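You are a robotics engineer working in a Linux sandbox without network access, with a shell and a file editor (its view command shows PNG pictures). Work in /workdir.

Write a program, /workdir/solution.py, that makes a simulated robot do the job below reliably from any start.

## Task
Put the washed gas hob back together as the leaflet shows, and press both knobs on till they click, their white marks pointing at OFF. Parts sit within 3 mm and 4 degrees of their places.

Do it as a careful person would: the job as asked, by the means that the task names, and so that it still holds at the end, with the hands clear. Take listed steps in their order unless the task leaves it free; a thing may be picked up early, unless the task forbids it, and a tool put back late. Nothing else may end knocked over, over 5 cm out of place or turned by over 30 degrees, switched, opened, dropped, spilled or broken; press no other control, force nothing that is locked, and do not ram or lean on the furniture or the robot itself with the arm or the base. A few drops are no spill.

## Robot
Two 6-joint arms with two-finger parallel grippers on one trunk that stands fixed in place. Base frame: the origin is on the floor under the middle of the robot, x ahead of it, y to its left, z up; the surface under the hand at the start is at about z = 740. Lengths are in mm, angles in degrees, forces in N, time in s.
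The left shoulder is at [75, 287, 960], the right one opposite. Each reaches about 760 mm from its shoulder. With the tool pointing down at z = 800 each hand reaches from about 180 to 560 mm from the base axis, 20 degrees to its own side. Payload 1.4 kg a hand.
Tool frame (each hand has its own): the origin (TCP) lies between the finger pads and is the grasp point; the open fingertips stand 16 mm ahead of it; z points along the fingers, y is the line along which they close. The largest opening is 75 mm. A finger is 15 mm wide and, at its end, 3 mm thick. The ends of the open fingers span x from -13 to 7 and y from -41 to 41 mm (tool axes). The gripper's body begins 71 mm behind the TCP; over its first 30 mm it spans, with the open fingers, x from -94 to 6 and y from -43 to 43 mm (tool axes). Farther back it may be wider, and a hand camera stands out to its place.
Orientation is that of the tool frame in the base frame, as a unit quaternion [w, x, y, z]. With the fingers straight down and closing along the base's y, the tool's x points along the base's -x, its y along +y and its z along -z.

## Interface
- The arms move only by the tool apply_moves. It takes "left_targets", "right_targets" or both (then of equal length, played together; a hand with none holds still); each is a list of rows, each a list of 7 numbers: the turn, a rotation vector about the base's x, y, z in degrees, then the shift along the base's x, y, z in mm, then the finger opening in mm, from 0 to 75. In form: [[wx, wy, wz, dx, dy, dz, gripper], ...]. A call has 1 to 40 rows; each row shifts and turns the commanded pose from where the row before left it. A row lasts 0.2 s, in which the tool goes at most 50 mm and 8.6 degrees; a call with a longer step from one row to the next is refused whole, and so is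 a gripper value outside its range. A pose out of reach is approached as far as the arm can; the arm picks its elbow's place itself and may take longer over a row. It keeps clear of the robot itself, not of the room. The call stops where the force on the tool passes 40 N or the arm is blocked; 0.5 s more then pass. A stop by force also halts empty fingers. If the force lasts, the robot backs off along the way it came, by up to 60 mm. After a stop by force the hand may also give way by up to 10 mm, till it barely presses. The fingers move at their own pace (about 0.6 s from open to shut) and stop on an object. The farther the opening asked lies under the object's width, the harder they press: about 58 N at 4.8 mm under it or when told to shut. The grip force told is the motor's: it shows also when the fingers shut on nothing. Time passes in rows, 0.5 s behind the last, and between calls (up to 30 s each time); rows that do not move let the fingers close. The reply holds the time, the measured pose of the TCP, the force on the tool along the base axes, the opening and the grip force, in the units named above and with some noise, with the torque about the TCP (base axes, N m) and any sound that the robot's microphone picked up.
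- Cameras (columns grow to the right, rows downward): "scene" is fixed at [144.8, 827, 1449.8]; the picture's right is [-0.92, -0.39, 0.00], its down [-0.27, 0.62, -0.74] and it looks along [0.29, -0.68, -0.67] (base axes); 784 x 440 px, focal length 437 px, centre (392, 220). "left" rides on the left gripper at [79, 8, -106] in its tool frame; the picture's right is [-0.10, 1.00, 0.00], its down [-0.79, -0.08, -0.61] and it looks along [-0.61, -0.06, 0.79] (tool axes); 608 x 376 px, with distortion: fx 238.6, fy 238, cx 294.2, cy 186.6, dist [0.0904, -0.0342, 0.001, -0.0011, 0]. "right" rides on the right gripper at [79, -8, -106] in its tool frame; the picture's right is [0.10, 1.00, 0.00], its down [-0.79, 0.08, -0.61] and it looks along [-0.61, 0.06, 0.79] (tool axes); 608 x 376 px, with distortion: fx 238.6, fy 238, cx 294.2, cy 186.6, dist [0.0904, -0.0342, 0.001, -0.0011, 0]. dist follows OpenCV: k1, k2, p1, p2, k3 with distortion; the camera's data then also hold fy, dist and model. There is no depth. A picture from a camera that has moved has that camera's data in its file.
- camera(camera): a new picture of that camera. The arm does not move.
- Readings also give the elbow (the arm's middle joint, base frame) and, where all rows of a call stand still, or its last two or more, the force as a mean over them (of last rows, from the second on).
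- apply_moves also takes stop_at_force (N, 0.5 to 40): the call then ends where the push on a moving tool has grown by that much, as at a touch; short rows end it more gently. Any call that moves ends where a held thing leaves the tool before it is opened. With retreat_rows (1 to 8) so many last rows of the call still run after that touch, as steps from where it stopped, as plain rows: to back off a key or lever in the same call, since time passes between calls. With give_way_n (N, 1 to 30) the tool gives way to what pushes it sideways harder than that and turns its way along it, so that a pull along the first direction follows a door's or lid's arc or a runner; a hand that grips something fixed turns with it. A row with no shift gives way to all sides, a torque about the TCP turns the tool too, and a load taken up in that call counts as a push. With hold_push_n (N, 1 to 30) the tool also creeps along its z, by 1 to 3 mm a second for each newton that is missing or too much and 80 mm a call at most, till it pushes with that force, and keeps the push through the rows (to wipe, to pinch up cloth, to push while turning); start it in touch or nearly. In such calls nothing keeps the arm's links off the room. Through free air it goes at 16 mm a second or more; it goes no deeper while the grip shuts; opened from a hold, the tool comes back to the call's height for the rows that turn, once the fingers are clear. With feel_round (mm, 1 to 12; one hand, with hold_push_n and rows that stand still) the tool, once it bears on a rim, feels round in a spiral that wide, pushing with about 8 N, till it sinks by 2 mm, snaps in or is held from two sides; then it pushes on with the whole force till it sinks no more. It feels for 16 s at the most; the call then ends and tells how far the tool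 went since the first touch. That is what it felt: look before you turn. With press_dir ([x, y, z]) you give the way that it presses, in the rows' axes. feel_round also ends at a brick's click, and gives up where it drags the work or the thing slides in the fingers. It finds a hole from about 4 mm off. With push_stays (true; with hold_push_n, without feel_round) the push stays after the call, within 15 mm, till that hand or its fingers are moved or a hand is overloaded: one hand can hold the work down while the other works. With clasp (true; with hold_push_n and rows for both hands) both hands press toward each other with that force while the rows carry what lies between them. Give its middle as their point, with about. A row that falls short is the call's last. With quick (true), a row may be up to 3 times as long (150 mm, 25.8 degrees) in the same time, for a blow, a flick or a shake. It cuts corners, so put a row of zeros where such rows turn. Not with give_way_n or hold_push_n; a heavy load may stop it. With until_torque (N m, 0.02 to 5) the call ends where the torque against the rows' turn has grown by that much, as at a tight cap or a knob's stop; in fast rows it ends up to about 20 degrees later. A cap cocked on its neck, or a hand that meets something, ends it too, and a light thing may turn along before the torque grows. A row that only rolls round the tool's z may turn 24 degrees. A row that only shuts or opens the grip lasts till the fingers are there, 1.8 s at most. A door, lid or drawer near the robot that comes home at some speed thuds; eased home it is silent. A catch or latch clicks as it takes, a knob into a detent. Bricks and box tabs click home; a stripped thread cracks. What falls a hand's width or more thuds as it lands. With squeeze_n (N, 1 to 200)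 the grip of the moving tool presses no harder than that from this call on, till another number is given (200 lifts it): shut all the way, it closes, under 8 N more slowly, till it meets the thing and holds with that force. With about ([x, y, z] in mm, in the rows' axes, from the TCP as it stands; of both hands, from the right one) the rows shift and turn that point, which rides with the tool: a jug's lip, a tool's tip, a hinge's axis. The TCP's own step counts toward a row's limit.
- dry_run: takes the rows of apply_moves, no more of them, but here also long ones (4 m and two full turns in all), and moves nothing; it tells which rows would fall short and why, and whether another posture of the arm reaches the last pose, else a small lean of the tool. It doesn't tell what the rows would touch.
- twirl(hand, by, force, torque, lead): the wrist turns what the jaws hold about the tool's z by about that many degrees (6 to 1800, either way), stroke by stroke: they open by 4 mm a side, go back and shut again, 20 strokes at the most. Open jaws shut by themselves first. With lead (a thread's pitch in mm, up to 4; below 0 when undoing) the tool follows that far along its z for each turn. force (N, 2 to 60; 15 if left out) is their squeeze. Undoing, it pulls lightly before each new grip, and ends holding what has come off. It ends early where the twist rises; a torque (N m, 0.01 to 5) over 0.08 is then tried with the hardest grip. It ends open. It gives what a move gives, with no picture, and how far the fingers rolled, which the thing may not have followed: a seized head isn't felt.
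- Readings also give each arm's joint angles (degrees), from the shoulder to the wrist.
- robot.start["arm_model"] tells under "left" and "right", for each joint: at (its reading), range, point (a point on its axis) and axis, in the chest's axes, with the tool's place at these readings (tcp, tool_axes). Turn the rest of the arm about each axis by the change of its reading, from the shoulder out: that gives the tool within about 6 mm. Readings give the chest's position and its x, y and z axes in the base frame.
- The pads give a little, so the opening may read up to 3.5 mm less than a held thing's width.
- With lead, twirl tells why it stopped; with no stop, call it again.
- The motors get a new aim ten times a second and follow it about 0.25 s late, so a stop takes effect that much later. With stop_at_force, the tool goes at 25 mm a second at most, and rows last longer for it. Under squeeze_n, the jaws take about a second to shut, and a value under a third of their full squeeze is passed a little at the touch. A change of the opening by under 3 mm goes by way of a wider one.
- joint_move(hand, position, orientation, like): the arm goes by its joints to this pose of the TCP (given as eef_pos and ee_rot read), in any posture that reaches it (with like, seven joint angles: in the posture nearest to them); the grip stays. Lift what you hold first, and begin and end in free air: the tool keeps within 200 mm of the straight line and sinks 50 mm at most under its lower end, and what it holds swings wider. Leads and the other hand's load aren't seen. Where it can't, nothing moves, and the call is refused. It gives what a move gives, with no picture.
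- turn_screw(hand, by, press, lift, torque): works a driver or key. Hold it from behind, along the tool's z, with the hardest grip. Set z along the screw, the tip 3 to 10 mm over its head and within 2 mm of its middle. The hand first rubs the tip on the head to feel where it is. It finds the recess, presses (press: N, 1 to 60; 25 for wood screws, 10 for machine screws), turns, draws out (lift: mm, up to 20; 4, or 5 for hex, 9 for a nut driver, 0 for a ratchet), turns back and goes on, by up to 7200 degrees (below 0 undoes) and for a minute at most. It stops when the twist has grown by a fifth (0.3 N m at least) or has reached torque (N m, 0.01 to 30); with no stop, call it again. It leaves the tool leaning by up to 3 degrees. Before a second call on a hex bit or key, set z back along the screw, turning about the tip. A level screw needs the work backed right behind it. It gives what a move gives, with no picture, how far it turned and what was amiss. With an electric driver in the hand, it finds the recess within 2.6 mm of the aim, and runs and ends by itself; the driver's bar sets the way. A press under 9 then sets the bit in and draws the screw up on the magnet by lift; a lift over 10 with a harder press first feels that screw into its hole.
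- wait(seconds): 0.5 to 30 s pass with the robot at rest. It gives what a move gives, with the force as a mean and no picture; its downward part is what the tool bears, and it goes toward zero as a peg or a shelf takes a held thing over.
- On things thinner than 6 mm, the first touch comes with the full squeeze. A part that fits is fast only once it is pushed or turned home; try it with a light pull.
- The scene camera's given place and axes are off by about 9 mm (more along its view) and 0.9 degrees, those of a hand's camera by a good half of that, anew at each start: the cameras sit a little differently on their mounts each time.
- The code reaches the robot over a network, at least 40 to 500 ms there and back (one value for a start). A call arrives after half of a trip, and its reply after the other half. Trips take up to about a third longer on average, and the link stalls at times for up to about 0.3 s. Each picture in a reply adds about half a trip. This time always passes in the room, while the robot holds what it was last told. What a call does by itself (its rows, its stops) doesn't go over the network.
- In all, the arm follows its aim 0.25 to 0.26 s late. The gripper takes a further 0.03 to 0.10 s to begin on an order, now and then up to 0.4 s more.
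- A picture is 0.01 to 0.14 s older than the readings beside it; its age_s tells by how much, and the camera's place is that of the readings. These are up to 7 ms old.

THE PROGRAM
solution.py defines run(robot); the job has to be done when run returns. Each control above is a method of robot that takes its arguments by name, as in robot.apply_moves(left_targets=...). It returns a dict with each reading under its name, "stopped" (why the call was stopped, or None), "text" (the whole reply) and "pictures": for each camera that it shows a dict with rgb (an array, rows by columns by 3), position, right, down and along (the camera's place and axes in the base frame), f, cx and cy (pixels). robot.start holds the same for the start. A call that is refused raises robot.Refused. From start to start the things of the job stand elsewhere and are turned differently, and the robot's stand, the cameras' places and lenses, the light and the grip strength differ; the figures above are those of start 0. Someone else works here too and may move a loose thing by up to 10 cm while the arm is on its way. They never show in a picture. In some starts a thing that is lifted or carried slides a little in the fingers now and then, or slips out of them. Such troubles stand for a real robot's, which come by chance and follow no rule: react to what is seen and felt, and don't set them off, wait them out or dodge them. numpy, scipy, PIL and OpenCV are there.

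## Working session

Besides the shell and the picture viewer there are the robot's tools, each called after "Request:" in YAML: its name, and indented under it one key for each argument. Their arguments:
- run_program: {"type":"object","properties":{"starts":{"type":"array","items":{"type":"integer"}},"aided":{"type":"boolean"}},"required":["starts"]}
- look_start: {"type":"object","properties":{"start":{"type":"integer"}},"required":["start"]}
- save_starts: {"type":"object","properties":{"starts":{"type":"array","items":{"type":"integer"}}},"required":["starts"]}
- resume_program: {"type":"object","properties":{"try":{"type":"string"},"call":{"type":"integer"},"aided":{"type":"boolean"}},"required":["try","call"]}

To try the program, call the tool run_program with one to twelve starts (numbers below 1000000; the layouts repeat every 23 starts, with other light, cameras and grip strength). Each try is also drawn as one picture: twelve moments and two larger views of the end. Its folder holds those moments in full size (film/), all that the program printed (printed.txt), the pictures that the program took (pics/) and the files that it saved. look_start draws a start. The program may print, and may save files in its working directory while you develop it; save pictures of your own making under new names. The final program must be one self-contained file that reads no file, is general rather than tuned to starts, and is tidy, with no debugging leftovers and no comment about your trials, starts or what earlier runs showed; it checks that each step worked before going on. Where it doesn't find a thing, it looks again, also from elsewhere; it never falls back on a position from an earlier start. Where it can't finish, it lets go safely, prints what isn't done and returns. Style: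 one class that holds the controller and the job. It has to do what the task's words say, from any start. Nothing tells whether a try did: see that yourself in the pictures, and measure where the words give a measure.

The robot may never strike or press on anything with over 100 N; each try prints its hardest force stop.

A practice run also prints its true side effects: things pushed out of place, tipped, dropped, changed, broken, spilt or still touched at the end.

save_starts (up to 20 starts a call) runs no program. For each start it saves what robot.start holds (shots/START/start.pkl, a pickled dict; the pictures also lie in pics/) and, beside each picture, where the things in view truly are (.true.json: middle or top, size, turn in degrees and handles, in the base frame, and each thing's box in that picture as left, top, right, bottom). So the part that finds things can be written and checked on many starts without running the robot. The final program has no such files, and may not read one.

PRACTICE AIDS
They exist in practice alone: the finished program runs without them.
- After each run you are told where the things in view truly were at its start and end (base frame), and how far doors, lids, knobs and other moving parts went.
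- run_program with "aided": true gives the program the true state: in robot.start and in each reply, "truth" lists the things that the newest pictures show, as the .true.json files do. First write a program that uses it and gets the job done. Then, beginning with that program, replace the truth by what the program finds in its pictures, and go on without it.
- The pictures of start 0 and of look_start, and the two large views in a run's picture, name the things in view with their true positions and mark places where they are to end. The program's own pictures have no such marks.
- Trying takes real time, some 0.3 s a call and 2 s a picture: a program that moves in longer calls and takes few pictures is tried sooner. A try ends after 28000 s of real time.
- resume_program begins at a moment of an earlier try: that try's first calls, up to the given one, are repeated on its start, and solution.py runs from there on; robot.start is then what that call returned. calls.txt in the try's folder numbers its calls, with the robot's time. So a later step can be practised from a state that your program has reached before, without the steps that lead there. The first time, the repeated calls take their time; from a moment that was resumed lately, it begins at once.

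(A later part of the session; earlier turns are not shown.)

```bash
cd /workdir; sed -n 1,360p dev/job.py
```

```text
from arm import *
from models import *
# ---------------------------------------------------------------- the controller and the job

BEARINGS = np.arange(0, 360, 10)
TILTS = (-12, -5, 3, 11, 20, 27, 34, 40, 45, 50, 55, 60)
FREE_SIGHT = unit(np.array([0, -.36, 1]))       # a line of sight that the fingers leave free
LYING_FLAT, LYING_ANYHOW = spread((5, 5, 1.5), (.7, .7, 8)), spread((5, 5, 3), (6, 6, 8))
STILL = np.radians([.04, .06, .08, .08, .1, .25])       # joint steps too small to bother with
RUN_UP = np.radians(.9)         # a joint sticks and jumps over shorter ways than this
MOST_BIAS = np.radians([.6, 1.2, 1.5, 1.8, 1, 1])
SHOULDER = np.eye(6)[1]
BODY_FRONT, BODY_TOP = 162, 850         # the robot keeps its hands out of this corner
RELAY_COST = 4.0

# What each arm looks at first: a point (outward, away, up from the hob's middle), distance, swing and tilt.
SURVEY = [(20, 0, 0, 270, -25, 25), (70, -20, 0, 230, 25, 35), (40, -40, 0, 260, 0, 10),
          (110, -200, -50, 310, 0, 5), (340, -180, -50, 310, 0, 5), (330, 50, -50, 310, -15, 15)]


class HobAssembly:
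    """Puts the hob together. A step that goes wrong raises RuntimeError, and its part is tried anew."""

    def __init__(self, robot):
        self.robot = robot
        self.arms = [self.new_arm("left", 1), self.new_arm("right", -1)]
        self.hob = None         # the hob's pose; all other poses are measured against it
        self.front = None       # the same, turned so that its y points away from the robot
        self.parts = []
        self.spots = []         # places on the table where a part has lain
        self.lost_at = None     # where a part was last known to be before it went missing
        self.tried = []         # grasps already tried on the part in work
        self.clicked = False    # whether the last thing heard of a knob was that it took hold

    def new_arm(self, name, side):
        arm = SimpleNamespace(name=name, side=side, shoulder=np.array([60.0, 300 * side, 960]), opening=75, load=None,
                              calibration=EXPECTED.copy(), doubt=np.diag(DOUBT ** 2), sightings=0,
                              play=np.zeros(6), bias=np.radians([0, -.14, 0, -.07, 0, 0]), parked=False)
        arm.q = self.joints_in(self.robot.start, arm)
        arm.command = forward(0, arm.q)
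        arm.width = self.robot.start[name + "_gripper_width"]
        arm.last_look = forward(arm.shoulder, arm.q)
        arm.mount = inv(arm.last_look) @ camera_pose(self.robot.start["pictures"][name])
        return arm

    # ------------------------------------------------------------ moving

    @staticmethod
    def joints_in(reply, arm):
        """The arm's joint angles in a reply, sharpened by the finer reading of the tool's position."""
        a = reply[arm.name + "_joint angles"]
        q = np.radians([-arm.side * a[0], a[1], a[3], a[4], arm.side * (a[5] - 90), arm.side * a[6]])
        miss = apply(inv(forward(arm.shoulder, q)), reply[arm.name + "_eef_pos"])
        return q + np.linalg.pinv(jacobian(lambda angles: forward(0, angles), q)[:3], .1) @ miss

    @staticmethod
    def note_joints(arm, q):
        arm.play, arm.q = np.clip(arm.play + (q - arm.q) / PLAY_WIDTH, -1, 1), q

    def tool(self, arm):
        return true_tool(arm, arm.q, arm.calibration)

    def send(self, arm, aims):
        """Leads the arm's command through these joint angles, a row each, in steps as the robot will round them."""
        rows = []
        for aim in aims:
            goal = forward(0, aim)
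            turn, shift = np.degrees(rotvec(goal[:3, :3] @ arm.command[:3, :3].T)), (goal - arm.command)[:3, 3]
            pieces = int(max(np.linalg.norm(turn) / 8, np.linalg.norm(shift) / 45)) + 1
            turn, shift = (turn / pieces).round(2), (shift / pieces).round(1)
            arm.command = pose(arm.command[:3, 3] + pieces * shift, rot(np.radians(pieces * turn)) @ arm.command[:3, :3])
            rows += [[*turn.tolist(), *shift.tolist(), float(arm.opening)]] * pieces
        for first in range(0, len(rows), 40):
            reply = self.listen(self.robot.apply_moves(**{arm.name + "_targets": rows[first:first + 40]}))
            self.note_joints(arm, self.joints_in(reply, arm))
            arm.width, arm.parked = reply[arm.name + "_gripper_width"], False
            trouble = reply["stopped"] or next((key for key in reply if "hand out of reach" in key), None)
            if trouble:
                arm.command = forward(0, arm.q)
                raise RuntimeError(f"the {arm.name} arm was stopped: {trouble}")
        return reply

    def listen(self, reply):
        sounds = str(reply.get("heard"))
        if "snap" in sounds or "pop" in sounds:
            self.clicked = sounds.rfind("snap") > sounds.rfind("pop")
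        return reply

    def relax(self, arm):
        """Aims the joints at where they are, so that the hand presses on nothing."""
        self.send(arm, [arm.q + arm.bias] * 2)

    def set_fingers(self, arm, opening):
        arm.opening = opening
        self.send(arm, [inverse(0, arm.command)] * 2)

    @staticmethod
    def bearing(arm, q):
        """The aim that holds the joints at these angles, with the load that the hand bears."""
        return q + arm.bias - (0 if arm.load is None else arm.load.kind.weight * yielding(q, arm.grip[:3, 3]))

    def drive(self, arm, waypoints, pace=24, free=True):
        """Moves by the joints through the waypoints, each aimed ahead by its friction, its play and its bias.

        In free air, what a joint misses at the end corrects its bias.
        """
        aims = []
        for goal in waypoints:
            sense = np.sign(goal - arm.q) * (np.abs(goal - arm.q) > STILL)
            step = np.abs(sense) * (goal - arm.q - arm.calibration[PLAY] * (sense - arm.play))
            way = [forward(0, arm.q + share * step) for share in np.linspace(0, 1, 7)]
            count = int(6 * max(max(np.linalg.norm(d[:3]) / pace, np.linalg.norm(d[3:]) / np.radians(pace / 5.5))
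                                for d in map(offset, way, way[1:]))) + 1 + 2 * sense.any()
            first, last = (self.bearing(arm, q) + sense * friction_lag(q) for q in (arm.q, arm.q + step))
            aims += [first + (last - first) * (1 - np.cos(np.pi * k / count)) / 2 for k in range(1, count + 1)]
            self.note_joints(arm, arm.q + step)
        end = arm.q
        self.send(arm, aims + aims[-1:])
        if free and np.linalg.norm((forward(0, end) - forward(0, arm.q))[:3, 3]) > 28:
            self.relax(arm)
            raise RuntimeError(f"the {arm.name} hand is held up on its way")
        if free:
            arm.bias = np.clip(arm.bias + .4 * (end - arm.q) * (np.abs(step) > RUN_UP / 2), -MOST_BIAS, MOST_BIAS)

    def trim(self, arm, frame, shift, turn=None):
        """Shifts a frame on the tool a little sideways, and turns it, by the wrist, which moves more finely than the arm."""
        rates, step = rates_of(arm, frame), np.zeros(6)
        if turn is None:
            step[3:5] = np.linalg.solve(rates[:2, 3:5], shift)
        else:
            step[3:] = np.linalg.solve(rates[[0, 1, 5], 3:], [*shift, np.radians(turn)])
        step *= np.abs(step) > STILL
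        run_up = np.sign(step) * np.maximum(np.abs(step), RUN_UP)
        self.drive(arm, [arm.q + step - run_up, arm.q + step], pace=8)

    def rise(self, arm, height):
        self.drive(arm, [self.reachable(arm, lifted(self.tool(arm), height))], pace=8)

    def reachable(self, arm, tool):
        """Joint angles for this pose, or for one drawn back toward the shoulder as far as the arm needs."""
        back = unit((arm.shoulder - tool[:3, 3]) * [1, 1, 0])
        for distance in range(0, 400, 4):
            q = joints_for(arm, pose(back * distance) @ tool)
            if q[2] > JOINT_LOW[2] + np.radians(6):
                break
        return np.clip(q, JOINT_LOW + np.radians(3), JOINT_HIGH - np.radians(3))

    def travel(self, arm, goal):
        """Goes up, across and down to a pose, no higher than needed to keep clear of everything."""
        for other in self.arms:
            if other is not arm and not other.parked and self.hob is not None:
                self.park(other)
        self.cross(arm, goal)

    def cross(self, arm, goal):
        start, ways = self.tool(arm), []
        for height in np.arange(min(start[2, 3], goal[2, 3]), max(start[2, 3], goal[2, 3], 1000) + 1, 12):
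            a, b = (self.reachable(arm, lifted(p, max(height - p[2, 3], 0))) for p in (start, goal))
            tools = [true_tool(arm, a + share * (b - a), arm.calibration) for share in np.linspace(0, 1, 25)]
            ways.append((self.clearance(arm, tools, max(arm.width, arm.opening)).min(), a, b))
            if ways[-1][0] > 28:
                break
        _, a, b = max(ways, key=lambda way: way[0])
        self.drive(arm, [a, b, self.reachable(arm, goal)], pace=24 if arm.load is None else 18)

    def park(self, arm):
        middle = 0 if self.hob is None else self.hob[1, 3] / 2
        self.cross(arm, pose((220, middle + 380 * arm.side, 1020), facing(20 * arm.side, 15)))
        arm.parked = True

    def clearance(self, arm, tools, opening, gripped=None):
        """For each pose of the tool, the gap between the hand with its load and all else but the part to be gripped."""
        tools, balls = np.array(tools), hand_balls(arm, opening)
        if self.hob is None:
            return np.full(len(tools), np.inf)
        if arm.load is not None:
            points = apply(arm.grip, arm.load.kind.model.points[::5])
            balls = np.vstack([balls, np.c_[points, np.zeros(len(points))]])
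        read = np.array([forward(arm.shoulder, joints_for(arm, tool)) for tool in tools])
        p, own = (np.einsum("nij,kj->nki", t[:, :3, :3], balls[:, :3]) + t[:, None, :3, 3] for t in (tools, read))
        x, y, z = np.moveaxis(apply(inv(self.front), p), -1, 0)
        if gripped is not None:
            z[:, :12] += 14     # fingertips are meant to come close to what the part lies on
        things = [apply(self.hob, HOB.points[HOB.points[:, 2] > 8])]
        things += [apply(part.place, part.kind.model.points) for part in self.parts
                   if part is not gripped and part is not arm.load]
        hob = np.linalg.norm(np.maximum([np.abs(x) - HOB_HALF[0], np.abs(y) - HOB_HALF[1], z], 0), axis=0)
        body = np.linalg.norm(np.maximum([own[..., 0] - BODY_FRONT, own[..., 2] - BODY_TOP], 0), axis=0)
        leaflet = np.maximum(.87 * (HOB_HALF[1] - y) + .5 * (z + PLATE_HEIGHT), np.abs(x) - 270)
        gaps = np.min([z + PLATE_HEIGHT, hob, body, leaflet, 600 - np.abs(x),
                       cKDTree(np.vstack(things)).query(p, distance_upper_bound=80)[0]], axis=0)
        return (gaps - balls[:, 3]).min(1)

    def strain(self, arm, tools, opening, gripped=None):
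        """What speaks against each of these poses: joints near their limits and things near the hand."""
        q = np.array([joints_for(arm, lifted(tool, 15)) for tool in tools])
        room, gap = room_in_joints(q), np.zeros(len(q))
        if (room > 8).any():
            gap[room > 8] = self.clearance(arm, np.array(tools)[room > 8], opening, gripped)
        cost = (np.maximum(30 - room, 0) / 12) ** 2 + (np.maximum(16 - gap, 0) / 6) ** 2
        return np.where(gap > 1, cost + (q[:, 4] / .8) ** 2 + (q[:, 5] / 1.5) ** 2 + (q[:, 0] / 1.5) ** 2, np.inf)

    # ------------------------------------------------------------ seeing

    def look(self, arm):
        """Takes a picture with the hand's camera and calibrates the arm on what it shows of the hob."""
        picture = self.listen(self.robot.camera(camera=arm.name))["pictures"][arm.name]
        view, tool = develop(picture), camera_pose(picture) @ inv(arm.mount)
        view.arm, view.q = arm, inverse(arm.shoulder, tool)
        moved = offset(arm.last_look, tool)
        fade = np.ones(len(DOUBT))
        fade[LOCAL] = .85 * np.exp(-np.linalg.norm(moved[:3]) / 80 - np.linalg.norm(moved[3:]) / .3)
        arm.calibration, arm.last_look = arm.calibration * fade, tool
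        arm.doubt = arm.doubt * np.outer(fade, fade) + np.diag(DOUBT ** 2 * (1 - fade ** 2))
        self.place_camera(view)
        if arm.sightings < 6 and arm.width > 70:
            self.calibrate_on_fingers(view)
        self.calibrate_on_hob(view)
        return view

    @staticmethod
    def camera_at(view, x):
        return true_tool(view.arm, view.q, x) @ nudged(view.arm.mount, x[MOUNT])

    def place_camera(self, view):
        arm = view.arm
        view.camera, view.tool = self.camera_at(view, arm.calibration), inv(nudged(arm.mount, arm.calibration[MOUNT]))
        view.hand = [(fingers(round(arm.width * 2) / 2), view.tool), (HAND_BODY, view.tool)]

    def scenery(self, view, but=None, hob=True):
        """The known things in a picture, with their poses in the camera."""
        arm, things = view.arm, list(view.hand)
        if hob:
            things.append((HOB, inv(view.camera) @ self.hob))
        for part in self.parts:
            if part is not but:
                things.append((part.kind.model, view.tool @ arm.grip if part is arm.load else inv(view.camera) @ part.place))
        return things

    @staticmethod
    def expectation(arm, place_of):
        """A pose that depends on the calibration, and the information matrix of that forecast."""
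        rates = jacobian(place_of, arm.calibration)
        return place_of(arm.calibration), np.linalg.inv(rates @ arm.doubt @ rates.T)

    def learn(self, view, place_of, found, trust=1.0):
        """A Kalman update of the arm's calibration by a pose found in the picture."""
        arm, x, info = view.arm, view.arm.calibration, found.info * trust
        for _ in range(2):
            rates = jacobian(place_of, x)
            spreads = rates @ arm.doubt @ rates.T
            miss = offset(place_of(x), found.place) + rates @ (x - arm.calibration)
            x = arm.calibration + arm.doubt @ rates.T @ np.linalg.solve(spreads, miss)
        doubt = arm.doubt - arm.doubt @ rates.T @ np.linalg.solve(np.eye(6) + info @ spreads, info) @ rates @ arm.doubt
        arm.calibration, arm.doubt = x, (doubt + doubt.T) / 2
        self.place_camera(view)

    def calibrate_on_fingers(self, view):
        def tool_in_camera(x):
            return inv(nudged(view.arm.mount, x[MOUNT]))
        place, prior = self.expectation(view.arm, tool_in_camera)
        reaches = (16, 10, 6, 4, 3, 2) if view.arm.sightings < 2 else (6, 4, 3, 2)
        found = fit(view, view.hand[0][0], place, prior, view.hand[1:], reaches)
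        if found.share > .5:
            self.learn(view, tool_in_camera, found, trust=.3)

    def calibrate_on_hob(self, view):
        def hob_in_camera(x):
            return inv(self.camera_at(view, x)) @ self.hob
        arm, others = view.arm, self.scenery(view, hob=False)
        if self.hob is None and not self.discover_hob(view):
            return
        place, prior = self.expectation(arm, hob_in_camera)
        found = fit(view, HOB, place, prior, others, (4, 3, 2, 2) if arm.sightings > 5 else (9, 6, 4, 3, 2, 2))
        if found.share < .8 and arm.sightings < 6:
            tries = [fit(view, HOB, place, prior, others, start=guess) for guess in hob_guesses(view, view.camera, others)
                     if np.linalg.norm(offset(place, guess)[3:]) < .5]
            found = max([found, *tries], key=lambda f: f.share * min(f.count, 150))
        elif found.share < .65 and found.seen > 90:
            doubt, arm.doubt = arm.doubt, arm.doubt + np.diag(SURPRISE ** 2)
            wider = fit(view, HOB, *self.expectation(arm, hob_in_camera), others, (12, 8, 5, 3, 2, 2))
            found, arm.doubt = (wider, arm.doubt) if wider.share > max(found.share + .2, .7) else (found, doubt)
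        view.hob = found
        if (found.share > .55 and found.count > 25) if arm.sightings > 3 else (found.share > .77 and found.count > 200):
            self.learn(view, hob_in_camera, found)
            arm.sightings += 1

    def discover_hob(self, view):
        tries = [fit(view, HOB, guess, spread(20, 6), view.hand) for guess in hob_guesses(view, view.camera, view.hand)]
        tries = [found for found in tries if found.share > .77 and found.count > 200]
        if tries:
            seen = view.camera @ max(tries, key=lambda found: found.share).place
            self.hob = pose((*seen[:2, 3], TABLE + PLATE_HEIGHT), yaw=yaw_of(seen))
            self.front = self.hob @ pose(yaw=0 if self.hob[0, 1] > 0 else 180)
        return bool(tries)

    def look_at(self, arm, point, distance=300, swing=0, tilt=12):
        """Takes a picture of a point from a pose that suits the arm, swung round the point by about so many degrees."""
        outward = np.degrees(np.arctan2(*(point - arm.shoulder)[1::-1]))
        choices = np.array([(a, t) for a in range(-50, 51, 10) for t in range(-16, 57, 8)])
        tools = [pose(point, facing(outward + a, t)) @ pose(-apply(arm.mount, FREE_SIGHT * distance)) for a, t in choices]
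        costs = self.strain(arm, tools, 120) / 3 + (((choices - [swing, tilt]) / [14, 10]) ** 2).sum(1)
        if np.isinf(costs.min()):
            return None
        arm.opening = 75
        self.travel(arm, tools[costs.argmin()])
        return self.look(arm)

    def survey(self):
        """Lets each arm find the hob and learn its own errors on it from several sides, and then finds the parts."""
        for arm in self.arms:
            self.park(arm)
        views = []
        for arm in self.arms:
            self.sight_hob(arm)
            for i, (x, y, z, distance, swing, tilt) in enumerate(SURVEY):
                view = self.look_at(arm, apply(self.front, (x * -arm.side, y, z)), distance, swing * arm.side, tilt)
                if i < 3 and arm is self.arms[0]:
                    self.anchor(arm)
                elif i >= 3 and view:
                    views.append(view)
        self.collect(views, KINDS)

    def sight_hob(self, arm):
        for x, y in ((560, 50), (660, 30), (460, 50), (560, -60), (560, 150), (660, -60), (460, -60)):
            point = np.array([x, y * arm.side, TABLE + PLATE_HEIGHT])
            if self.hob is None:
                self.look_at(arm, point - [40, 0, 0], 380, 15 * arm.side, 20)
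            else:
                self.look_at(arm, point + (self.hob[:3, 3] - [560, 0, point[2]]), 330, 15 * arm.side, 20)
            if arm.sightings:
                return
        raise RuntimeError("the hob is not to be seen")

    def anchor(self, arm):
        """Shifts and turns the hob's assumed pose, so that this arm's shoulder comes to stand where it is meant to."""
        base = arm.calibration[BASE]
        change = pose(arm.shoulder) @ inv(pose(arm.shoulder + [*base[:2], 0], yaw=np.degrees(base[5])))
        self.hob, self.front = change @ self.hob, change @ self.front
        base[:] = offset(pose(arm.shoulder), change @ nudged(pose(arm.shoulder), base))

    def examine(self, view, kind, place, others, prior=LYING_FLAT, reaches=(5, 3, 2, 2), start=None, known=False):
        """Fits a part near this pose in the camera; the result's quality is 0 where it can't be that part."""
        found = fit(view, kind.model, place, prior, others, reaches, start)
        if not kind.period:
            found.place = found.place @ pose(yaw=-yaw_of(inv(place) @ found.place))
        whole = len(visible_edges(view, kind.model, found.place, ()).points)
        found.quality = 0.0
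        if known and found.count >= 10 or found.count >= 20 and colour_fits(view, kind, found.place, others):
            found.quality = found.share * min(found.seen / whole / .7, 1)
        return found

    def sight(self, view, slope, kind, place, span, others):
        """Looks for a part within span of this pose in the camera, turned in any way."""
        turns = {0: [0], 90: range(-40, 50, 10), 360: range(0, 360, 45)}[kind.period]
        score, place = max((scan(view, slope, kind.model, place @ pose(yaw=turn), span) for turn in turns),
                           key=lambda result: result[0])
        if score < .25:
            return SimpleNamespace(place=place, quality=0.0)
        if kind.period == 360:
```

```bash
cd /workdir; sed -n 360,700p dev/job.py
```

```text
        if kind.period == 360:
            place = max((scan(view, slope, kind.model, place @ pose(yaw=turn), 6) for turn in range(0, 360, 12)),
                        key=lambda result: result[0])[1]
        return self.examine(view, kind, place, others)

    def sightings(self, view, kind, level):
        """All places on a level plane where the picture seems to show a part of this kind."""
        others = self.scenery(view, hob=level == TABLE)
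        slope, eye = slopes(view, others, kind.brass), view.camera[:3, 3]
        uv = np.array([(u, v) for u in range(44, view.grey.shape[1], 87) for v in range(40, view.grey.shape[0] - 80, 70)])
        for ray in np.c_[unbend(view, uv), np.ones(len(uv))] @ view.camera[:3, :3].T:
            at = eye + ray * (eye[2] - level) / max(-ray[2], .01)
            distance = np.linalg.norm(at - eye)
            if distance < 460:
                found = self.sight(view, slope, kind, inv(view.camera) @ pose(at), .16 * distance ** 2 / (eye[2] - level), others)
                place = view.camera @ found.place
                x, y = apply(inv(self.front), place[:3, 3])[:2]
                on_hob = (np.abs([x, y]) < HOB_HALF).all()
                if found.quality > .5 and abs(x) < 580 and y < (280 if abs(x) > 200 else 125) and on_hob == (level > TABLE):
                    yield SimpleNamespace(kind=kind, place=place, seat=None, flat=True,
                                          quality=found.quality - np.linalg.norm(found.place[:3, 3]) / 3000)

    def collect(self, views, kinds, levels=(TABLE,)):
        """Adds the parts that these pictures show and that aren't known yet."""
        seen = [part for view in views for kind in kinds if self.missing(kind) for level in levels
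                for part in self.sightings(view, kind, level)]
        for part in sorted(seen, key=lambda part: -part.quality):
            if self.missing(part.kind) and self.is_free(part.kind, part.place, share=.7):
                self.parts.append(part)

    def missing(self, kind):
        return len(kind.seats) - sum(part.kind is kind for part in self.parts)

    def is_free(self, kind, place, but=None, share=1.0):
        return all(np.linalg.norm((part.place - place)[:2, 3]) > share * (min(part.kind.radius, 75) + min(kind.radius, 75))
                   for part in self.parts if part is not but and part.seat is None)

    def search(self, kind, near=None):
        """Looks for a missing part: first round its last place, then everywhere from several sides."""
        points = [] if near is None else [(near, 0), (near, 30), (near, -30)]
        points += [(apply(self.front, (x * side, y, z)), swing * side)
                   for swing in (0, 25) for side in (1, -1) for x, y, z, *_ in SURVEY[2:]]
        for point, swing in points:
            view = self.look_at(min(self.arms, key=lambda arm: np.linalg.norm(arm.shoulder - point)), point, 300, swing)
            if view:
                self.collect([view], [kind], (TABLE, TABLE + PLATE_HEIGHT))
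            if not self.missing(kind):
                return
        raise RuntimeError(f"a {kind.name} is not to be found")

    def forget(self, part):
        """Drops a part that has gone from the list, so that it is searched for."""
        self.parts = [other for other in self.parts if other is not part]
        self.lost_at = part.place[:3, 3]

    def track(self, view, part, span=10):
        """Measures a lying part anew."""
        others, place = self.scenery(view, but=part), inv(view.camera) @ part.place
        found = self.examine(view, part.kind, place, others, LYING_FLAT if part.flat else LYING_ANYHOW, known=not part.flat)
        if found.quality < .6:
            again = self.sight(view, slopes(view, view.hand, part.kind.brass), part.kind, place, span, others)
            found = max(found, again, key=lambda f: f.quality)
        if found.quality < .35:
            self.forget(part)
            raise RuntimeError(f"the {part.kind.name} is not where it was")
        part.place = view.camera @ found.place

    def track_load(self, view):
        """Measures how the held part sits in the fingers; it may have slid between the pads or turned about them."""
        arm, kind = view.arm, view.arm.load.kind
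        others, place = self.scenery(view, but=arm.load), view.tool @ arm.first_grip

        def moved(x):
            return nudged(pose(PAD), x) @ inv(pose(PAD)) @ arm.first_grip

        rates = jacobian(moved, np.zeros(6))
        steady, loose = (np.linalg.inv(rates @ np.linalg.inv(give) @ rates.T)
                         for give in (spread(.6, 1.2), spread((3, .7, 4), (3, 8, 3))))
        found = self.examine(view, kind, place, others, steady, start=view.tool @ arm.grip, known=True)
        if found.quality < .85 * arm.best_quality:
            starts = [view.tool @ moved(np.array([x, 0, z, 0, np.radians(turn), 0]))
                      for x, z, turn in ((0, 0, 0), (0, 5, 0), (4, 3, 0), (-4, 3, 0), (0, 0, 10), (0, 0, -10))]
            slid = max((self.examine(view, kind, place, others, loose, (9, 6, 4, 3, 2, 2), start, known=True)
                        for start in starts), key=lambda f: f.quality)
            if slid.quality > max(found.quality + .12, .5):
                found, arm.first_grip = slid, inv(view.tool) @ slid.place
        if found.quality > .4:
            arm.grip, arm.best_quality = inv(view.tool) @ found.place, max(found.quality, .95 * arm.best_quality)

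    # ------------------------------------------------------------ planning

    def grasp_costs(self, part, place, any_bearing=False):
        """The strain of each grasp of the part at this place, by arm, grip, tilt and bearing."""
        kind = part.kind
        costs = np.full((2, len(kind.grips), len(TILTS), len(BEARINGS)), np.inf)
        for a, arm in enumerate(self.arms):
            outward = np.degrees(np.arctan2(*(place[:3, 3] - arm.shoulder)[1::-1]))
            usable = np.abs(wrap(yaw_of(place) + BEARINGS - outward)) < 110
            if kind.period == 90 and not any_bearing:
                usable &= BEARINGS % 90 == 0
            for g, grip in enumerate(kind.grips):
                tools = [grasp_pose(kind, place[:3, 3], yaw_of(place) + bearing, tilt, grip)
                         for tilt in TILTS for bearing in BEARINGS[usable]]
                costs[a, g][:, usable] = self.strain(arm, tools, kind.opening, part).reshape(len(TILTS), -1)
        return costs + ((np.array(TILTS)[:, None] - 12) / 35) ** 2

    def plan(self, part, seat):
        """Chooses the grasp and the part's next pose: its seat, or a spot from which it can be gripped better."""
        kind, count = part.kind, len(BEARINGS)
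        turned = (np.arange(count)[:, None] + np.arange(count)) % count

        def carries(start, end):
            return start[..., None] + end[..., turned]      # by arm, grip, tilt, bearing and turn

        still_to_turn = np.where(BEARINGS % (kind.period or 10) == 0, 0, np.inf)
        here, there = self.grasp_costs(part, part.place), self.grasp_costs(part, seat)
        for a, azimuth, tilt in self.tried:
            here[a] += 4 * np.exp(-(wrap(yaw_of(part.place) + BEARINGS - azimuth) / 20) ** 2
                                  - ((np.array(TILTS)[:, None] - tilt) / 15) ** 2)
        options = [(carries(here, there) + still_to_turn, seat)]
        if options[0][0].min() > RELAY_COST + 2:
            spots = [place for radius, place in self.spots if radius > kind.radius - 15] + [part.place]
            spots += [self.hob @ pose((0, SPINDLES[0][1], 0))] * int(kind.radius < 35)
            for spot in spots:
                if self.is_free(kind, spot, but=part, share=1.2) or spot is part.place:
                    spot = pose(spot[:3, 3])
                    between = self.grasp_costs(part, spot, any_bearing=True)
                    onward = (carries(between, there).min((0, 1, 2, 3)) + still_to_turn[turned]).min(1)
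                    options.append((carries(here, between) + onward + RELAY_COST, spot))
        costs, site = min(options, key=lambda option: option[0].min())
        if np.isinf(costs.min()):
            raise RuntimeError(f"no grasp brings the {kind.name} to its place")
        a, g, t, b, turn = np.unravel_index(costs.argmin(), costs.shape)
        self.tried.append((a, yaw_of(part.place) + BEARINGS[b], TILTS[t]))
        return SimpleNamespace(arm=self.arms[a], grip=kind.grips[g], tilt=TILTS[t], bearing=BEARINGS[b], cost=costs.min(),
                               target=site @ pose(yaw=BEARINGS[turn]), final=site is seat)

    # ------------------------------------------------------------ handling

    def pick(self, part, plan):
        arm, kind, planned = plan.arm, part.kind, part.place

        def grasp(height=0.0):
            return lifted(grasp_pose(kind, part.place[:3, 3], yaw_of(part.place) + plan.bearing, plan.tilt, plan.grip), height)

        over = kind.height - kind.tip
        arm.opening = kind.opening
        self.travel(arm, grasp(over + 28))
        self.track(self.look(arm), part, span=25)
        if np.linalg.norm(offset(planned, part.place)[:3]) > 20 or abs(wrap(yaw_of(part.place) - yaw_of(planned))) > 12:
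            raise RuntimeError(f"the {kind.name} lies elsewhere than planned")
        self.drive(arm, [self.reachable(arm, grasp(over + 10))], pace=8)
        self.drive(arm, [self.reachable(arm, grasp())], pace=8)
        for step in range(5):
            self.track(self.look(arm), part)
            miss = (self.tool(arm) - grasp())[:3, 3]
            if abs(miss[2]) > 1.3 + .3 * step or np.hypot(*miss[:2]) > 4:
                self.drive(arm, [self.reachable(arm, grasp(12)), self.reachable(arm, grasp())], pace=8)
            elif np.hypot(*miss[:2]) > 2 + .3 * step:
                self.trim(arm, pose(PAD), -miss[:2])
            else:
                break
        self.set_fingers(arm, 0)
        if not -4.5 < arm.width - kind.width < 3 or arm.width < 1.5:
            raise RuntimeError(f"the fingers closed to {arm.width} mm on the {kind.name}")
        arm.load, arm.grip = part, inv(self.tool(arm)) @ part.place
        arm.grip[1, 3] = (inv(grasp()) @ part.place)[1, 3]
        arm.first_grip, arm.best_quality = arm.grip, .9
        if part.flat:
            self.spots.append((kind.radius, part.place))
        self.rise(arm, 25)
        self.track_load(self.look(arm))

    def holding(self, arm, target, height):
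        """The joint angles that put the held part so high over its target."""
        return self.reachable(arm, lifted(target, height) @ inv(arm.grip))

    def height_over(self, arm, target):
        return (self.tool(arm) @ arm.grip - target)[2, 3]

    def line_up(self, arm, mouth, tolerance):
        """Poises the held part a little over this pose, so that the shoulder alone will lower it there."""
        kind = arm.load.kind
        for step in range(8):
            self.track_load(self.look(arm))
            held, sinking = self.tool(arm) @ arm.grip, rates_of(arm, arm.grip)[:3, 1]
            height = self.height_over(arm, mouth)
            miss = (held - mouth)[:2, 3] - sinking[:2] * height / sinking[2]
            turn = wrap(yaw_of(mouth) - yaw_of(held)) if kind.period else None
            error = np.hypot(*miss) + abs(np.radians(turn or 0)) * kind.radius
            if error > tolerance + 3.3 or not 3 < height < 13 or lean_of(held) > 3.5:
                poised = self.holding(arm, mouth, 0) + SHOULDER * 8 / sinking[2]
                self.drive(arm, [self.holding(arm, mouth, 20)] * int(height < 16) + [poised], pace=8)
            elif error > tolerance + .1 * step:
                self.trim(arm, arm.grip, -miss, turn)
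            else:
                break

    def lower(self, arm, target, engage):
        """Lowers the poised part by the shoulder till it is in its seat's mouth, and then straight down until it rests."""
        height, sinking = self.height_over(arm, target), rates_of(arm, arm.grip)[2, 1]
        entered = arm.q + SHOULDER * (engage - 3 - height) / sinking
        height = engage - 3
        for _ in range(4):
            way = self.holding(arm, target, max(height - 12, -6)) - self.holding(arm, target, height)
            self.drive(arm, [entered, entered + way], pace=4, free=False)
            before, height, entered = height, self.height_over(arm, target), arm.q
            if height < 1 or before - height < 2:
                break

    def press_home(self, arm):
        """Presses the held knob straight down, harder and harder, until it clicks."""
        rest, give = arm.q + arm.bias, yielding(arm.q, arm.grip[:3, 3])
        for force in range(7, 26, 3):
            if not self.clicked:
                self.send(arm, [rest + give * (force - less) for less in (2, 1, 0, 0, 0)])
        return self.clicked

    def put(self, arm, target, seat):
        """Puts the held part into a seat, or else down on a flat spot."""
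        kind = arm.load.kind
        engage, self.clicked = kind.engage * seat, False
        self.travel(arm, lifted(target, engage + 25) @ inv(arm.grip))
        for _ in range(4 if seat else 1):
            self.line_up(arm, lifted(target, engage), .7 if seat else 4)
            self.lower(arm, target, engage)
            self.track_load(self.look(arm))
            down = self.height_over(arm, target) < 3
            if not seat or (down or self.clicked) and (kind.model is not KNOB or self.press_home(arm)):
                arm.load.flat = not seat
                return self.release(arm)
            self.drive(arm, [self.holding(arm, target, engage + 20)], pace=8)
        raise RuntimeError(f"the {kind.name} does not go down into its place")

    def release(self, arm):
        part = arm.load
        self.relax(arm)
        part.place, arm.load = self.tool(arm) @ arm.grip, None
        self.set_fingers(arm, min(part.kind.width + 14, 75))
        self.rise(arm, part.kind.height - part.kind.tip + 25)

    def measure_in_seat(self, view, part, seat):
        """Measures a part at its seat. Gives the quality of the find, and whether it puts the part amiss."""
        kind, others, place = part.kind, self.scenery(view, but=part), inv(view.camera) @ seat
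        snug = self.examine(view, kind, place, others, spread(.7, 1), (3, 2, 2), known=True)
        starts = [inv(view.camera) @ part.place] + [place @ pose(yaw=turn) for turn in (-10, 10) * (kind.period == 360)]
        loose = max((self.examine(view, kind, place, others, LYING_ANYHOW, (8, 5, 3, 2, 2), start, known=True)
                     for start in starts), key=lambda f: f.quality)
        found = loose if loose.quality > max(snug.quality + .12, .45) else snug
        part.place, miss = view.camera @ found.place, offset(place, found.place)
        return found.quality, np.linalg.norm(miss[:3]) > 2.6 or np.degrees(np.linalg.norm(miss[3:])) > 3.3

    def is_seated(self, arm, part, seat):
        """Whether the part that went down into its seat still looks right; in doubt, a second view decides."""
        quality, amiss = self.measure_in_seat(self.look(arm), part, seat)
        if amiss or quality < .45:
            view = self.look_at(arm, seat[:3, 3], 220)
            amiss = self.measure_in_seat(view, part, seat)[1] if view else amiss
        return not amiss

    def recover(self, arm):
        """After a mishap: lays down what the hand still holds, and takes the open hand up."""
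        part = arm.load
        if part is not None and arm.width > max(part.kind.width - 5, 1.5):
            spots = [place for radius, place in self.spots if radius >= part.kind.radius]
            try:
                self.rise(arm, 30)
                self.put(arm, part.place if part.flat else spots[-1], seat=False)
            finally:
                if arm.load is not None:
                    self.release(arm)
        elif not arm.parked:
            if part is not None:
                part.place, arm.load = self.tool(arm) @ arm.grip, None
                self.forget(part)
            self.set_fingers(arm, max(arm.opening, min(arm.width + 14, 75)))
            self.rise(arm, 40)

    # ------------------------------------------------------------ the job

    def advance(self, kind, index):
        """Carries a part one leg toward its seat, and tells whether it is then seated."""
        seat = self.hob @ kind.seats[index]
        if self.missing(kind):
            self.search(kind, self.lost_at)
        part = max((part for part in self.parts if part.kind is kind and part.seat is None),
                   key=lambda part: (not part.flat, apply(inv(self.hob), part.place[:3, 3])[0] * kind.seats[index][0, 3]))
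        plan = self.plan(part, seat)
        self.pick(part, plan)
        self.put(plan.arm, plan.target, plan.final)
        if not plan.final:
            self.tried = []
            self.track(self.look(plan.arm), part)
        elif self.is_seated(plan.arm, part, plan.target):
            part.seat = index
        return part.seat is not None

    def install(self, kind, index):
        self.tried, troubled = [], False
        for _ in range(10):
            try:
                for arm in self.arms * troubled:
                    self.recover(arm)
                troubled = False
                if self.advance(kind, index):
                    return True
            except (RuntimeError, self.robot.Refused) as trouble:
                print(f"Trying again: {trouble}")
                troubled = True
        return False

    def run(self):
        steps = [(kind, index) for kind in KINDS for index in range(len(kind.seats))]
        try:
            self.survey()
            while steps and self.install(*steps[0]):
                steps.pop(0)
            for arm in self.arms:
                self.recover(arm)
                self.park(arm)
        except (RuntimeError, self.robot.Refused) as trouble:
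            print(f"Giving up: {trouble}")
        print("Not in place: " + ", ".join(kind.name for kind, _ in steps) if steps else "The hob is put together.")


def run(robot):
    HobAssembly(robot).run()
```

```bash
cd /workdir; cat dev/geo.py
```

```text
from functools import lru_cache
from types import SimpleNamespace

import cv2
import numpy as np
from scipy.spatial import ConvexHull, cKDTree
from scipy.spatial.transform import Rotation

# ---------------------------------------------------------------- poses (4 x 4 matrices, mm)


def unit(v):
    return v / np.maximum(np.linalg.norm(v, axis=-1, keepdims=True), 1e-12)


def rot(vector):
    """Rotation matrix of a rotation vector in radians."""
    return cv2.Rodrigues(np.asarray(vector, float))[0]


def rotvec(matrix):
    return Rotation.from_matrix(matrix).as_rotvec()


def pose(at=(0, 0, 0), turn=None, yaw=0.0):
    out = np.eye(4)
    out[:3, :3] = rot([0, 0, np.radians(yaw)]) if turn is None else turn
    out[:3, 3] = at
    return out


def inv(p):
    return pose(-p[:3, :3].T @ p[:3, 3], p[:3, :3].T)


def apply(p, points):
    return np.asarray(points, float) @ p[:3, :3].T + p[:3, 3]


def lifted(p, height):
    return pose((0, 0, height)) @ p


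def nudged(p, step):
    """The pose shifted by step[:3] and turned by step[3:], both in its own axes."""
    return p @ pose(step[:3], rot(step[3:6]))


def offset(a, b):
    """The step that nudges pose a to pose b."""
    d = inv(a) @ b
    return np.r_[d[:3, 3], rotvec(d[:3, :3])]


def yaw_of(p):
    return np.degrees(np.arctan2(p[1, 0] - p[0, 1], p[0, 0] + p[1, 1]))


def lean_of(p):
    return np.degrees(np.arccos(np.clip(p[2, 2], -1, 1)))


def wrap(angle, period=360.0):
    return (angle + period / 2) % period - period / 2


def jacobian(place_of, x):
    """How the pose place_of(x) is nudged by each element of x."""
    place = place_of(x)
    return np.array([offset(place, place_of(x + step)) for step in np.eye(len(x)) * 1e-5]).T * 1e5


def spread(mm, degrees):
    """Information matrix of a pose with these standard deviations along and about its axes."""
    return np.diag(1 / np.r_[np.ones(3) * mm, np.radians(np.ones(3) * degrees)] ** 2)


# ---------------------------------------------------------------- solid models

BLACK, GLOSS, BRASS, METAL, PLATE, WHITE, HAND, NOTHING = range(8)
SHADE = np.array([0, 1, 1, 2, 2, 3, 0, 2])      # the surfaces ranked by brightness


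def lathe(tone, profile, at=(0, 0), faint=()):
    """A turned body of one tone, or one a stretch. The (r, z) profile runs counter-clockwise; faint corners show no edge."""
    return SimpleNamespace(tone=tone, profile=np.array(profile, float), at=np.array(at, float), faint=faint)


def hull(tone, corners, pitch=3.0):
    """A convex body around these corners."""
    return SimpleNamespace(tone=tone, corners=np.array(corners, float), pitch=pitch)


def box(tone, xs, ys, zs, yaw=0.0, pitch=3.0):
    return hull(tone, apply(pose(yaw=yaw), [(x, y, z) for x in xs for y in ys for z in zs]), pitch)


def solid(*bodies):
    """Joins bodies to a model: faces to cast rays on, and points with tangents along its edges."""
    cones, planes, points, tangents = [], [], [], []
    for body in bodies:
        if hasattr(body, "profile"):
            for i, (r, z) in enumerate(body.profile):
                if r > 0 and i not in body.faint:
                    a = np.linspace(0, 2 * np.pi, int(16 + 1.5 * r + .01), endpoint=False) + .1
                    points.append(np.c_[body.at[0] + r * np.cos(a), body.at[1] + r * np.sin(a), z + 0 * a])
                    tangents.append(np.c_[-np.sin(a), np.cos(a), 0 * a])
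            tones = np.broadcast_to(body.tone, len(body.profile) - 1)
            cones += [[*body.at, *a, *b, tone] for a, b, tone in zip(body.profile, body.profile[1:], tones)]
            continue
        shell = ConvexHull(body.corners)
        planes.append((np.unique(shell.equations.round(6), axis=0), body.tone))
        edges = {tuple(sorted(set(shell.simplices[i]) & set(shell.simplices[j])))
                 for i, near in enumerate(shell.neighbors) for j in near
                 if shell.equations[i, :3] @ shell.equations[j, :3] < .999}
        for a, b in (body.corners[list(e)] for e in sorted(edges)):
            count = int(np.linalg.norm(b - a) / body.pitch + .51)
            points.append(a + (b - a) * (np.arange(count)[:, None] + .5) / max(count, 1))
            tangents.append(np.tile(unit(b - a), (count, 1)))
    points = np.vstack(points)
    centre = (points.min(0) + points.max(0)) / 2
    return SimpleNamespace(cones=np.array(cones).reshape(-1, 7), planes=planes, points=points, centre=centre,
                           tangents=np.vstack(tangents), radius=np.linalg.norm(points - centre, axis=1).max() + 3)


def edges_of(model, eye):
    """Points and tangents of the model's edges and of its outlines as seen from eye."""
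    points, tangents = [model.points], [model.tangents]
    for x, y, r0, z0, r1, z1, _ in model.cones[model.cones[:, 5] - model.cones[:, 3] > 2.2]:
        cosine = (r0 + (r1 - r0) * (eye[2] - z0) / (z1 - z0)) / np.hypot(eye[0] - x, eye[1] - y)
        if abs(cosine) < 1:
            count = int((z1 - z0) / 1.5 + .01)
            share = (np.arange(count)[:, None] + .5) / count
            for a in np.arctan2(eye[1] - y, eye[0] - x) + np.arccos(cosine) * np.array([-1, 1]):
                low = np.array([x + r0 * np.cos(a), y + r0 * np.sin(a), z0])
                high = np.array([x + r1 * np.cos(a), y + r1 * np.sin(a), z1])
                points.append(low + share * (high - low))
                tangents.append(np.tile(unit(high - low), (count, 1)))
    return np.vstack(points), np.vstack(tangents)


def cast(model, eye, rays):
    """For each ray from eye: how many ray lengths away it meets the model, and the tone there."""
    depth, tone = np.full(len(rays), np.inf), np.full(len(rays), NOTHING)
    near = np.linalg.norm(np.cross(unit(rays), model.centre - eye), axis=1) < model.radius
    if not near.any():
        return depth, tone
    rays, hits, tones = rays[near], [], []
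    with np.errstate(divide="ignore", invalid="ignore"):
        if len(model.cones):
            x, y, r0, z0, r1, z1, cone_tones = model.cones.T
            dx, dy, dz = rays.T[:, :, None]
            ex, ey, ez = eye[0] - x, eye[1] - y, eye[2] - z0
            flat = z1 == z0
            slope = (r1 - r0) / np.where(flat, 1, z1 - z0)
            r = r0 + slope * ez
            a, b = dx * dx + dy * dy - (slope * dz) ** 2, dx * ex + dy * ey - slope * dz * r
            root = np.sqrt(b * b - a * (ex * ex + ey * ey - r * r))
            t = np.where(flat, -ez / dz, (-b - np.sign(z1 - z0) * root) / a)
            share = np.where(flat, (np.hypot(ex + t * dx, ey + t * dy) - r0) / (r1 - r0), (ez + t * dz) / (z1 - z0))
            hits.append(np.where((t > 0) & (share >= 0) & (share <= 1), t, np.inf))
            tones += list(cone_tones)
        for planes, plane_tone in model.planes:
            rate = rays @ planes[:, :3].T
            t = -(planes[:, :3] @ eye + planes[:, 3]) / rate
            enter, leave = np.where(rate < 0, t, -np.inf).max(1), np.where(rate >= 0, t, np.inf).min(1)
            hits.append(np.where((enter < leave) & (enter > 0), enter, np.inf)[:, None])
            tones.append(plane_tone)
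    hits = np.hstack(hits)
    depth[near] = hits.min(1)
    tone[near] = np.where(np.isfinite(depth[near]), np.array(tones, int)[hits.argmin(1)], NOTHING)
    return depth, tone


def cast_all(things, xy):
    """Depth and tone at these image-plane points; things are (model, pose in the camera) pairs."""
    rays = np.c_[xy, np.ones(len(xy))]
    depth, tone = np.full(len(xy), np.inf), np.full(len(xy), NOTHING)
    for model, place in things:
        d, t = cast(model, inv(place)[:3, 3], rays @ place[:3, :3])
        tone, depth = np.where(d < depth, t, tone), np.minimum(d, depth)
    return depth, tone


# ---------------------------------------------------------------- fitting models to pictures


def camera_pose(picture):
    u, _, vt = np.linalg.svd(np.array([picture["right"], picture["down"], picture["along"]]).T)
    return pose(picture["position"], u @ vt)


def develop(picture):
    """A picture made ready for measuring: a grey plane, one in which even gleaming brass is dark, and the lens."""
    rgb = cv2.GaussianBlur(np.asarray(picture["rgb"], np.float32), (0, 0), .6)
    rgb *= 140 / np.maximum(np.percentile(rgb[:len(rgb) // 2], 75, axis=(0, 1)), 20).astype(np.float32)
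    return SimpleNamespace(rgb=rgb, grey=rgb @ np.float32([.3, .5, .2]), blue=rgb @ np.float32([-.6, -.15, 1]),
                           f=np.array([picture["f"], picture.get("fy", picture["f"])]),
                           centre=np.array([picture["cx"], picture["cy"]]), dist=picture.get("dist", np.zeros(5)))


def pixels(view, xy):
    """Pixel places of image-plane points (x / z, y / z)."""
    k1, k2, p1, p2, k3 = view.dist
    x, y = xy[..., 0], xy[..., 1]
    r2 = np.minimum(x * x + y * y, 2.6)
    scale = 1 + r2 * (k1 + r2 * (k2 + r2 * k3))
    bent = np.stack([x * scale + 2 * p1 * x * y + p2 * (r2 + 2 * x * x),
                     y * scale + 2 * p2 * x * y + p1 * (r2 + 2 * y * y)], -1)
    return bent * view.f + view.centre


def unbend(view, uv):
    """Image-plane points of pixel places."""
    xy = (uv - view.centre) / view.f
    for _ in range(8):
        xy = xy + .9 * (uv - pixels(view, xy)) / view.f
    return xy


def in_frame(view, uv, margin=3):
    return ((uv > margin) & (uv < np.array(view.grey.shape[::-1]) - 1 - margin)).all(-1)


def sample(plane, uv):
    return cv2.remap(plane, uv.astype(np.float32), None, cv2.INTER_LINEAR, borderMode=cv2.BORDER_REPLICATE)


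def flatten(place, points, tangents):
    """Image-plane places and normals of edge points, and their depths."""
    p, t = apply(place, points), tangents @ place[:3, :3].T
    xy = p[:, :2] / np.maximum(p[:, 2:], 1)
    along = unit(t[:, :2] - xy * t[:, 2:])
    return xy, np.c_[-along[:, 1], along[:, 0]], p[:, 2]


def visible_edges(view, model, place, others, clearance=3.0):
    """The model's edge points that the camera sees, with the sense of the contrast expected across them."""
    points, tangents = edges_of(model, inv(place)[:3, 3])
    xy, normals, z = flatten(place, points, tangents)
    index = np.flatnonzero((z > 20) & in_frame(view, pixels(view, xy)))
    xy, normals, z = xy[index], normals[index] / view.f[0], z[index]
    sides = np.vstack([xy - .7 * normals, xy + .7 * normals])
    depth, tone = (a.reshape(2, -1) for a in cast_all([(model, place), *others], sides))
    own = cast_all([(model, place)], np.vstack([xy, sides]))[0].reshape(3, -1)
    wide = np.vstack([xy - clearance * normals, xy + clearance * normals])
    cover = cast_all(others, wide)[0].reshape(2, -1)
    sense = np.sign(SHADE[tone[1]] - SHADE[tone[0]])
    keep = (own[0] > z - .8) & (np.abs(own[1:] - z).min(0) < 4 + z / 40) & (cover.min(0) > z - 2)
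    keep &= (depth.max(0) > z - 4) & (SHADE[tone].max(0) > 0)
    index = index[keep]
    return SimpleNamespace(index=index, points=points[index], tangents=tangents[index], sense=sense[keep],
                           brass=((tone == BRASS).any(0) & (SHADE[tone].min(0) > 0))[keep],
                           sure=np.where((sense == 0) | (SHADE[tone].max(0) < 2), .3, 1)[keep])


def edge_profiles(view, edges, place, reach):
    """The contrast in the expected sense along each edge point's normal, at half-pixel steps."""
    xy, normals, _ = flatten(place, edges.points, edges.tangents)
    steps = np.arange(-2 * reach - 2, 2 * reach + 3) / 2
    uv = pixels(view, xy[:, None] + normals[:, None] * steps[:, None] / view.f[0])
    values = np.where(edges.brass[:, None], sample(view.blue, uv), sample(view.grey, uv))
    slope = (values[:, 2:] - values[:, :-2]) * in_frame(view, uv[:, 1:-1], 0)
    return xy, normals, steps[1:-1], np.where(edges.sense[:, None] == 0, np.abs(slope), slope * edges.sense[:, None])


def match_edges(view, edges, place, reach):
    """Where each edge lies in the picture (image plane), its normal, and the weight of that find."""
    xy, normals, steps, slope = edge_profiles(view, edges, place, reach)
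    left, mid, right = slope[:, :-2], slope[:, 1:-1], slope[:, 2:]
    merit = np.where((mid >= left) & (mid > right) & (mid > 2.5), np.sqrt(np.abs(mid)), 0)
    merit *= np.exp(-.5 * (steps[1:-1] / (.7 * reach)) ** 2)
    best = np.arange(len(xy)), merit.argmax(1)
    bend = np.minimum(left[best] - 2 * mid[best] + right[best], -1e-6)
    shift = steps[1:-1][best[1]] + np.clip(.25 * (left[best] - right[best]) / bend, -.5, .5)
    weight = (merit[best] > 0) * np.clip(mid[best] / 14, 0, 1) * np.where(edges.sense == 0, .6, 1)
    return xy + normals * shift[:, None] / view.f[0], normals, weight


def edge_errors(view, place, points, found, normals):
    """Pixel distances from model points to their finds, and their rates with a nudge of the pose."""
    p = apply(place, points)
    xy = p[:, :2] / p[:, 2:]
    rate = np.c_[normals, -(normals * xy).sum(1)] * view.f[0] / p[:, 2:] @ place[:3, :3]
    return ((found - xy) * normals).sum(1) * view.f[0], np.c_[rate, np.cross(points, rate)]


def fit(view, model, place, prior, others=(), reaches=(8, 5, 3, 2, 2), start=None):
    """Fits the model's pose in the camera to the picture's edges, held to `place` by the information `prior`.

    Gives the pose, the information that the picture adds, and the share and count of edge points that agree.
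    """
    now = place if start is None else start
    failed = SimpleNamespace(place=now, info=np.zeros((6, 6)), share=0.0, count=0, seen=0)
    for reach in reaches:
        edges = visible_edges(view, model, now, others)
        if len(edges.points) < 8:
            return failed
        found, normals, weight = match_edges(view, edges, now, reach)
        swell = 0.0     # blur moves every dark-to-light edge a little toward one side
        for scale in np.array([.6, .4, .3, .25]) * reach:
            error, rate = edge_errors(view, now, edges.points, found, normals)
            error, rate = error - swell * edges.sense, np.c_[rate, edges.sense]
            w = weight / (1 + (error / scale) ** 2) ** 2 * .25 / scale ** 2
            info = rate.T @ (rate * w[:, None])
            info[6, 6] += 25
            pull = rate.T @ (w * error) + np.r_[prior @ offset(now, place), -25 * swell]
            step = np.linalg.solve(info + np.pad(prior, (0, 1)), pull)
            now, swell = nudged(now, step), swell + step[6]
    agree = (np.abs(error) < 1) & (weight > .15)
    return SimpleNamespace(place=now, info=info[:6, :6] - np.outer(info[6, :6], info[6, :6]) / info[6, 6],
                           share=np.average(agree, weights=edges.sure), count=agree.sum(), seen=len(agree))


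def slopes(view, others, brass):
    """The picture's brightness slopes, cut to a length under 1, and zero where these known things are in sight."""
    smooth = cv2.GaussianBlur(view.blue if brass else view.grey, (0, 0), 1.0)
    slope = np.dstack([cv2.Sobel(smooth, cv2.CV_32F, 1, 0), cv2.Sobel(smooth, cv2.CV_32F, 0, 1)]) / 8
    slope /= np.sqrt((slope ** 2).sum(2, keepdims=True) + 2.0 ** 2)
    return cv2.copyMakeBorder((slope * uncovered(view, others)[..., None])[1:-1, 1:-1], 1, 1, 1, 1, cv2.BORDER_CONSTANT)


def uncovered(view, things):
    """A mask of the pixels in which none of these things is in sight."""
    rows, columns = view.grey.shape
    uv = np.stack(np.meshgrid(np.arange(1.5, columns, 4), np.arange(1.5, rows, 4)), -1)
    free = np.isinf(cast_all(things, unbend(view, uv.reshape(-1, 2)))[0]).reshape(uv.shape[:2])
    return cv2.erode(cv2.resize(np.uint8(free), (columns, rows), interpolation=cv2.INTER_NEAREST), np.ones((5, 5)))


def scan(view, slope, model, place, span):
    """Slides the model over the plane it stands on. Gives how well it matches at best (up to 1), and that pose."""
    edges = visible_edges(view, model, place, ())
    if len(edges.points) < 16:
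        return 0.0, place
    some = np.linspace(0, len(edges.points) - 1, 56).astype(int)
    normals, sense = flatten(place, edges.points[some], edges.tangents[some])[1], edges.sense[some]
    steps = np.arange(-span, span, np.linalg.norm(place[:3, 3]) / 110)
    shifts = np.stack(np.meshgrid(steps, steps), -1).reshape(-1, 2)
    p = np.float32(apply(place, edges.points[some]) + (shifts @ place[:3, :2].T)[:, None])
    found = sample(slope, pixels(view, p[..., :2] / np.maximum(p[..., 2:], 1)))
    across = found[..., 0] * normals[:, 0] + found[..., 1] * normals[:, 1]
    along = found[..., 1] * normals[:, 0] - found[..., 0] * normals[:, 1]
    score = np.average(across * np.where(sense == 0, across, np.abs(across) * sense) - along ** 2, 1, edges.sure[some])
    return score.max(), place @ pose((*shifts[score.argmax()], 0))


def dark_spots(view, others):
    """Image-plane places of the most marked small spots that are darker than all around them."""
    light, depths = np.log(view.grey + 10), []
    for radius in (4, 6, 9, 13, 18):
        circle = cv2.circle(np.zeros((2 * radius + 1,) * 2, np.uint8), (radius, radius), radius, 1)
        depths.append(cv2.erode(cv2.GaussianBlur(light, (0, 0), 1), circle) - cv2.GaussianBlur(light, (0, 0), radius / 4))
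    depth = cv2.GaussianBlur(np.max(depths, axis=0), (0, 0), 1) * uncovered(view, others)
    rows, columns = np.nonzero((depth == cv2.dilate(depth, np.ones((11, 11)))) & (depth > .15))
    return unbend(view, np.c_[columns, rows][np.argsort(-depth[rows, columns])[:40]])
```

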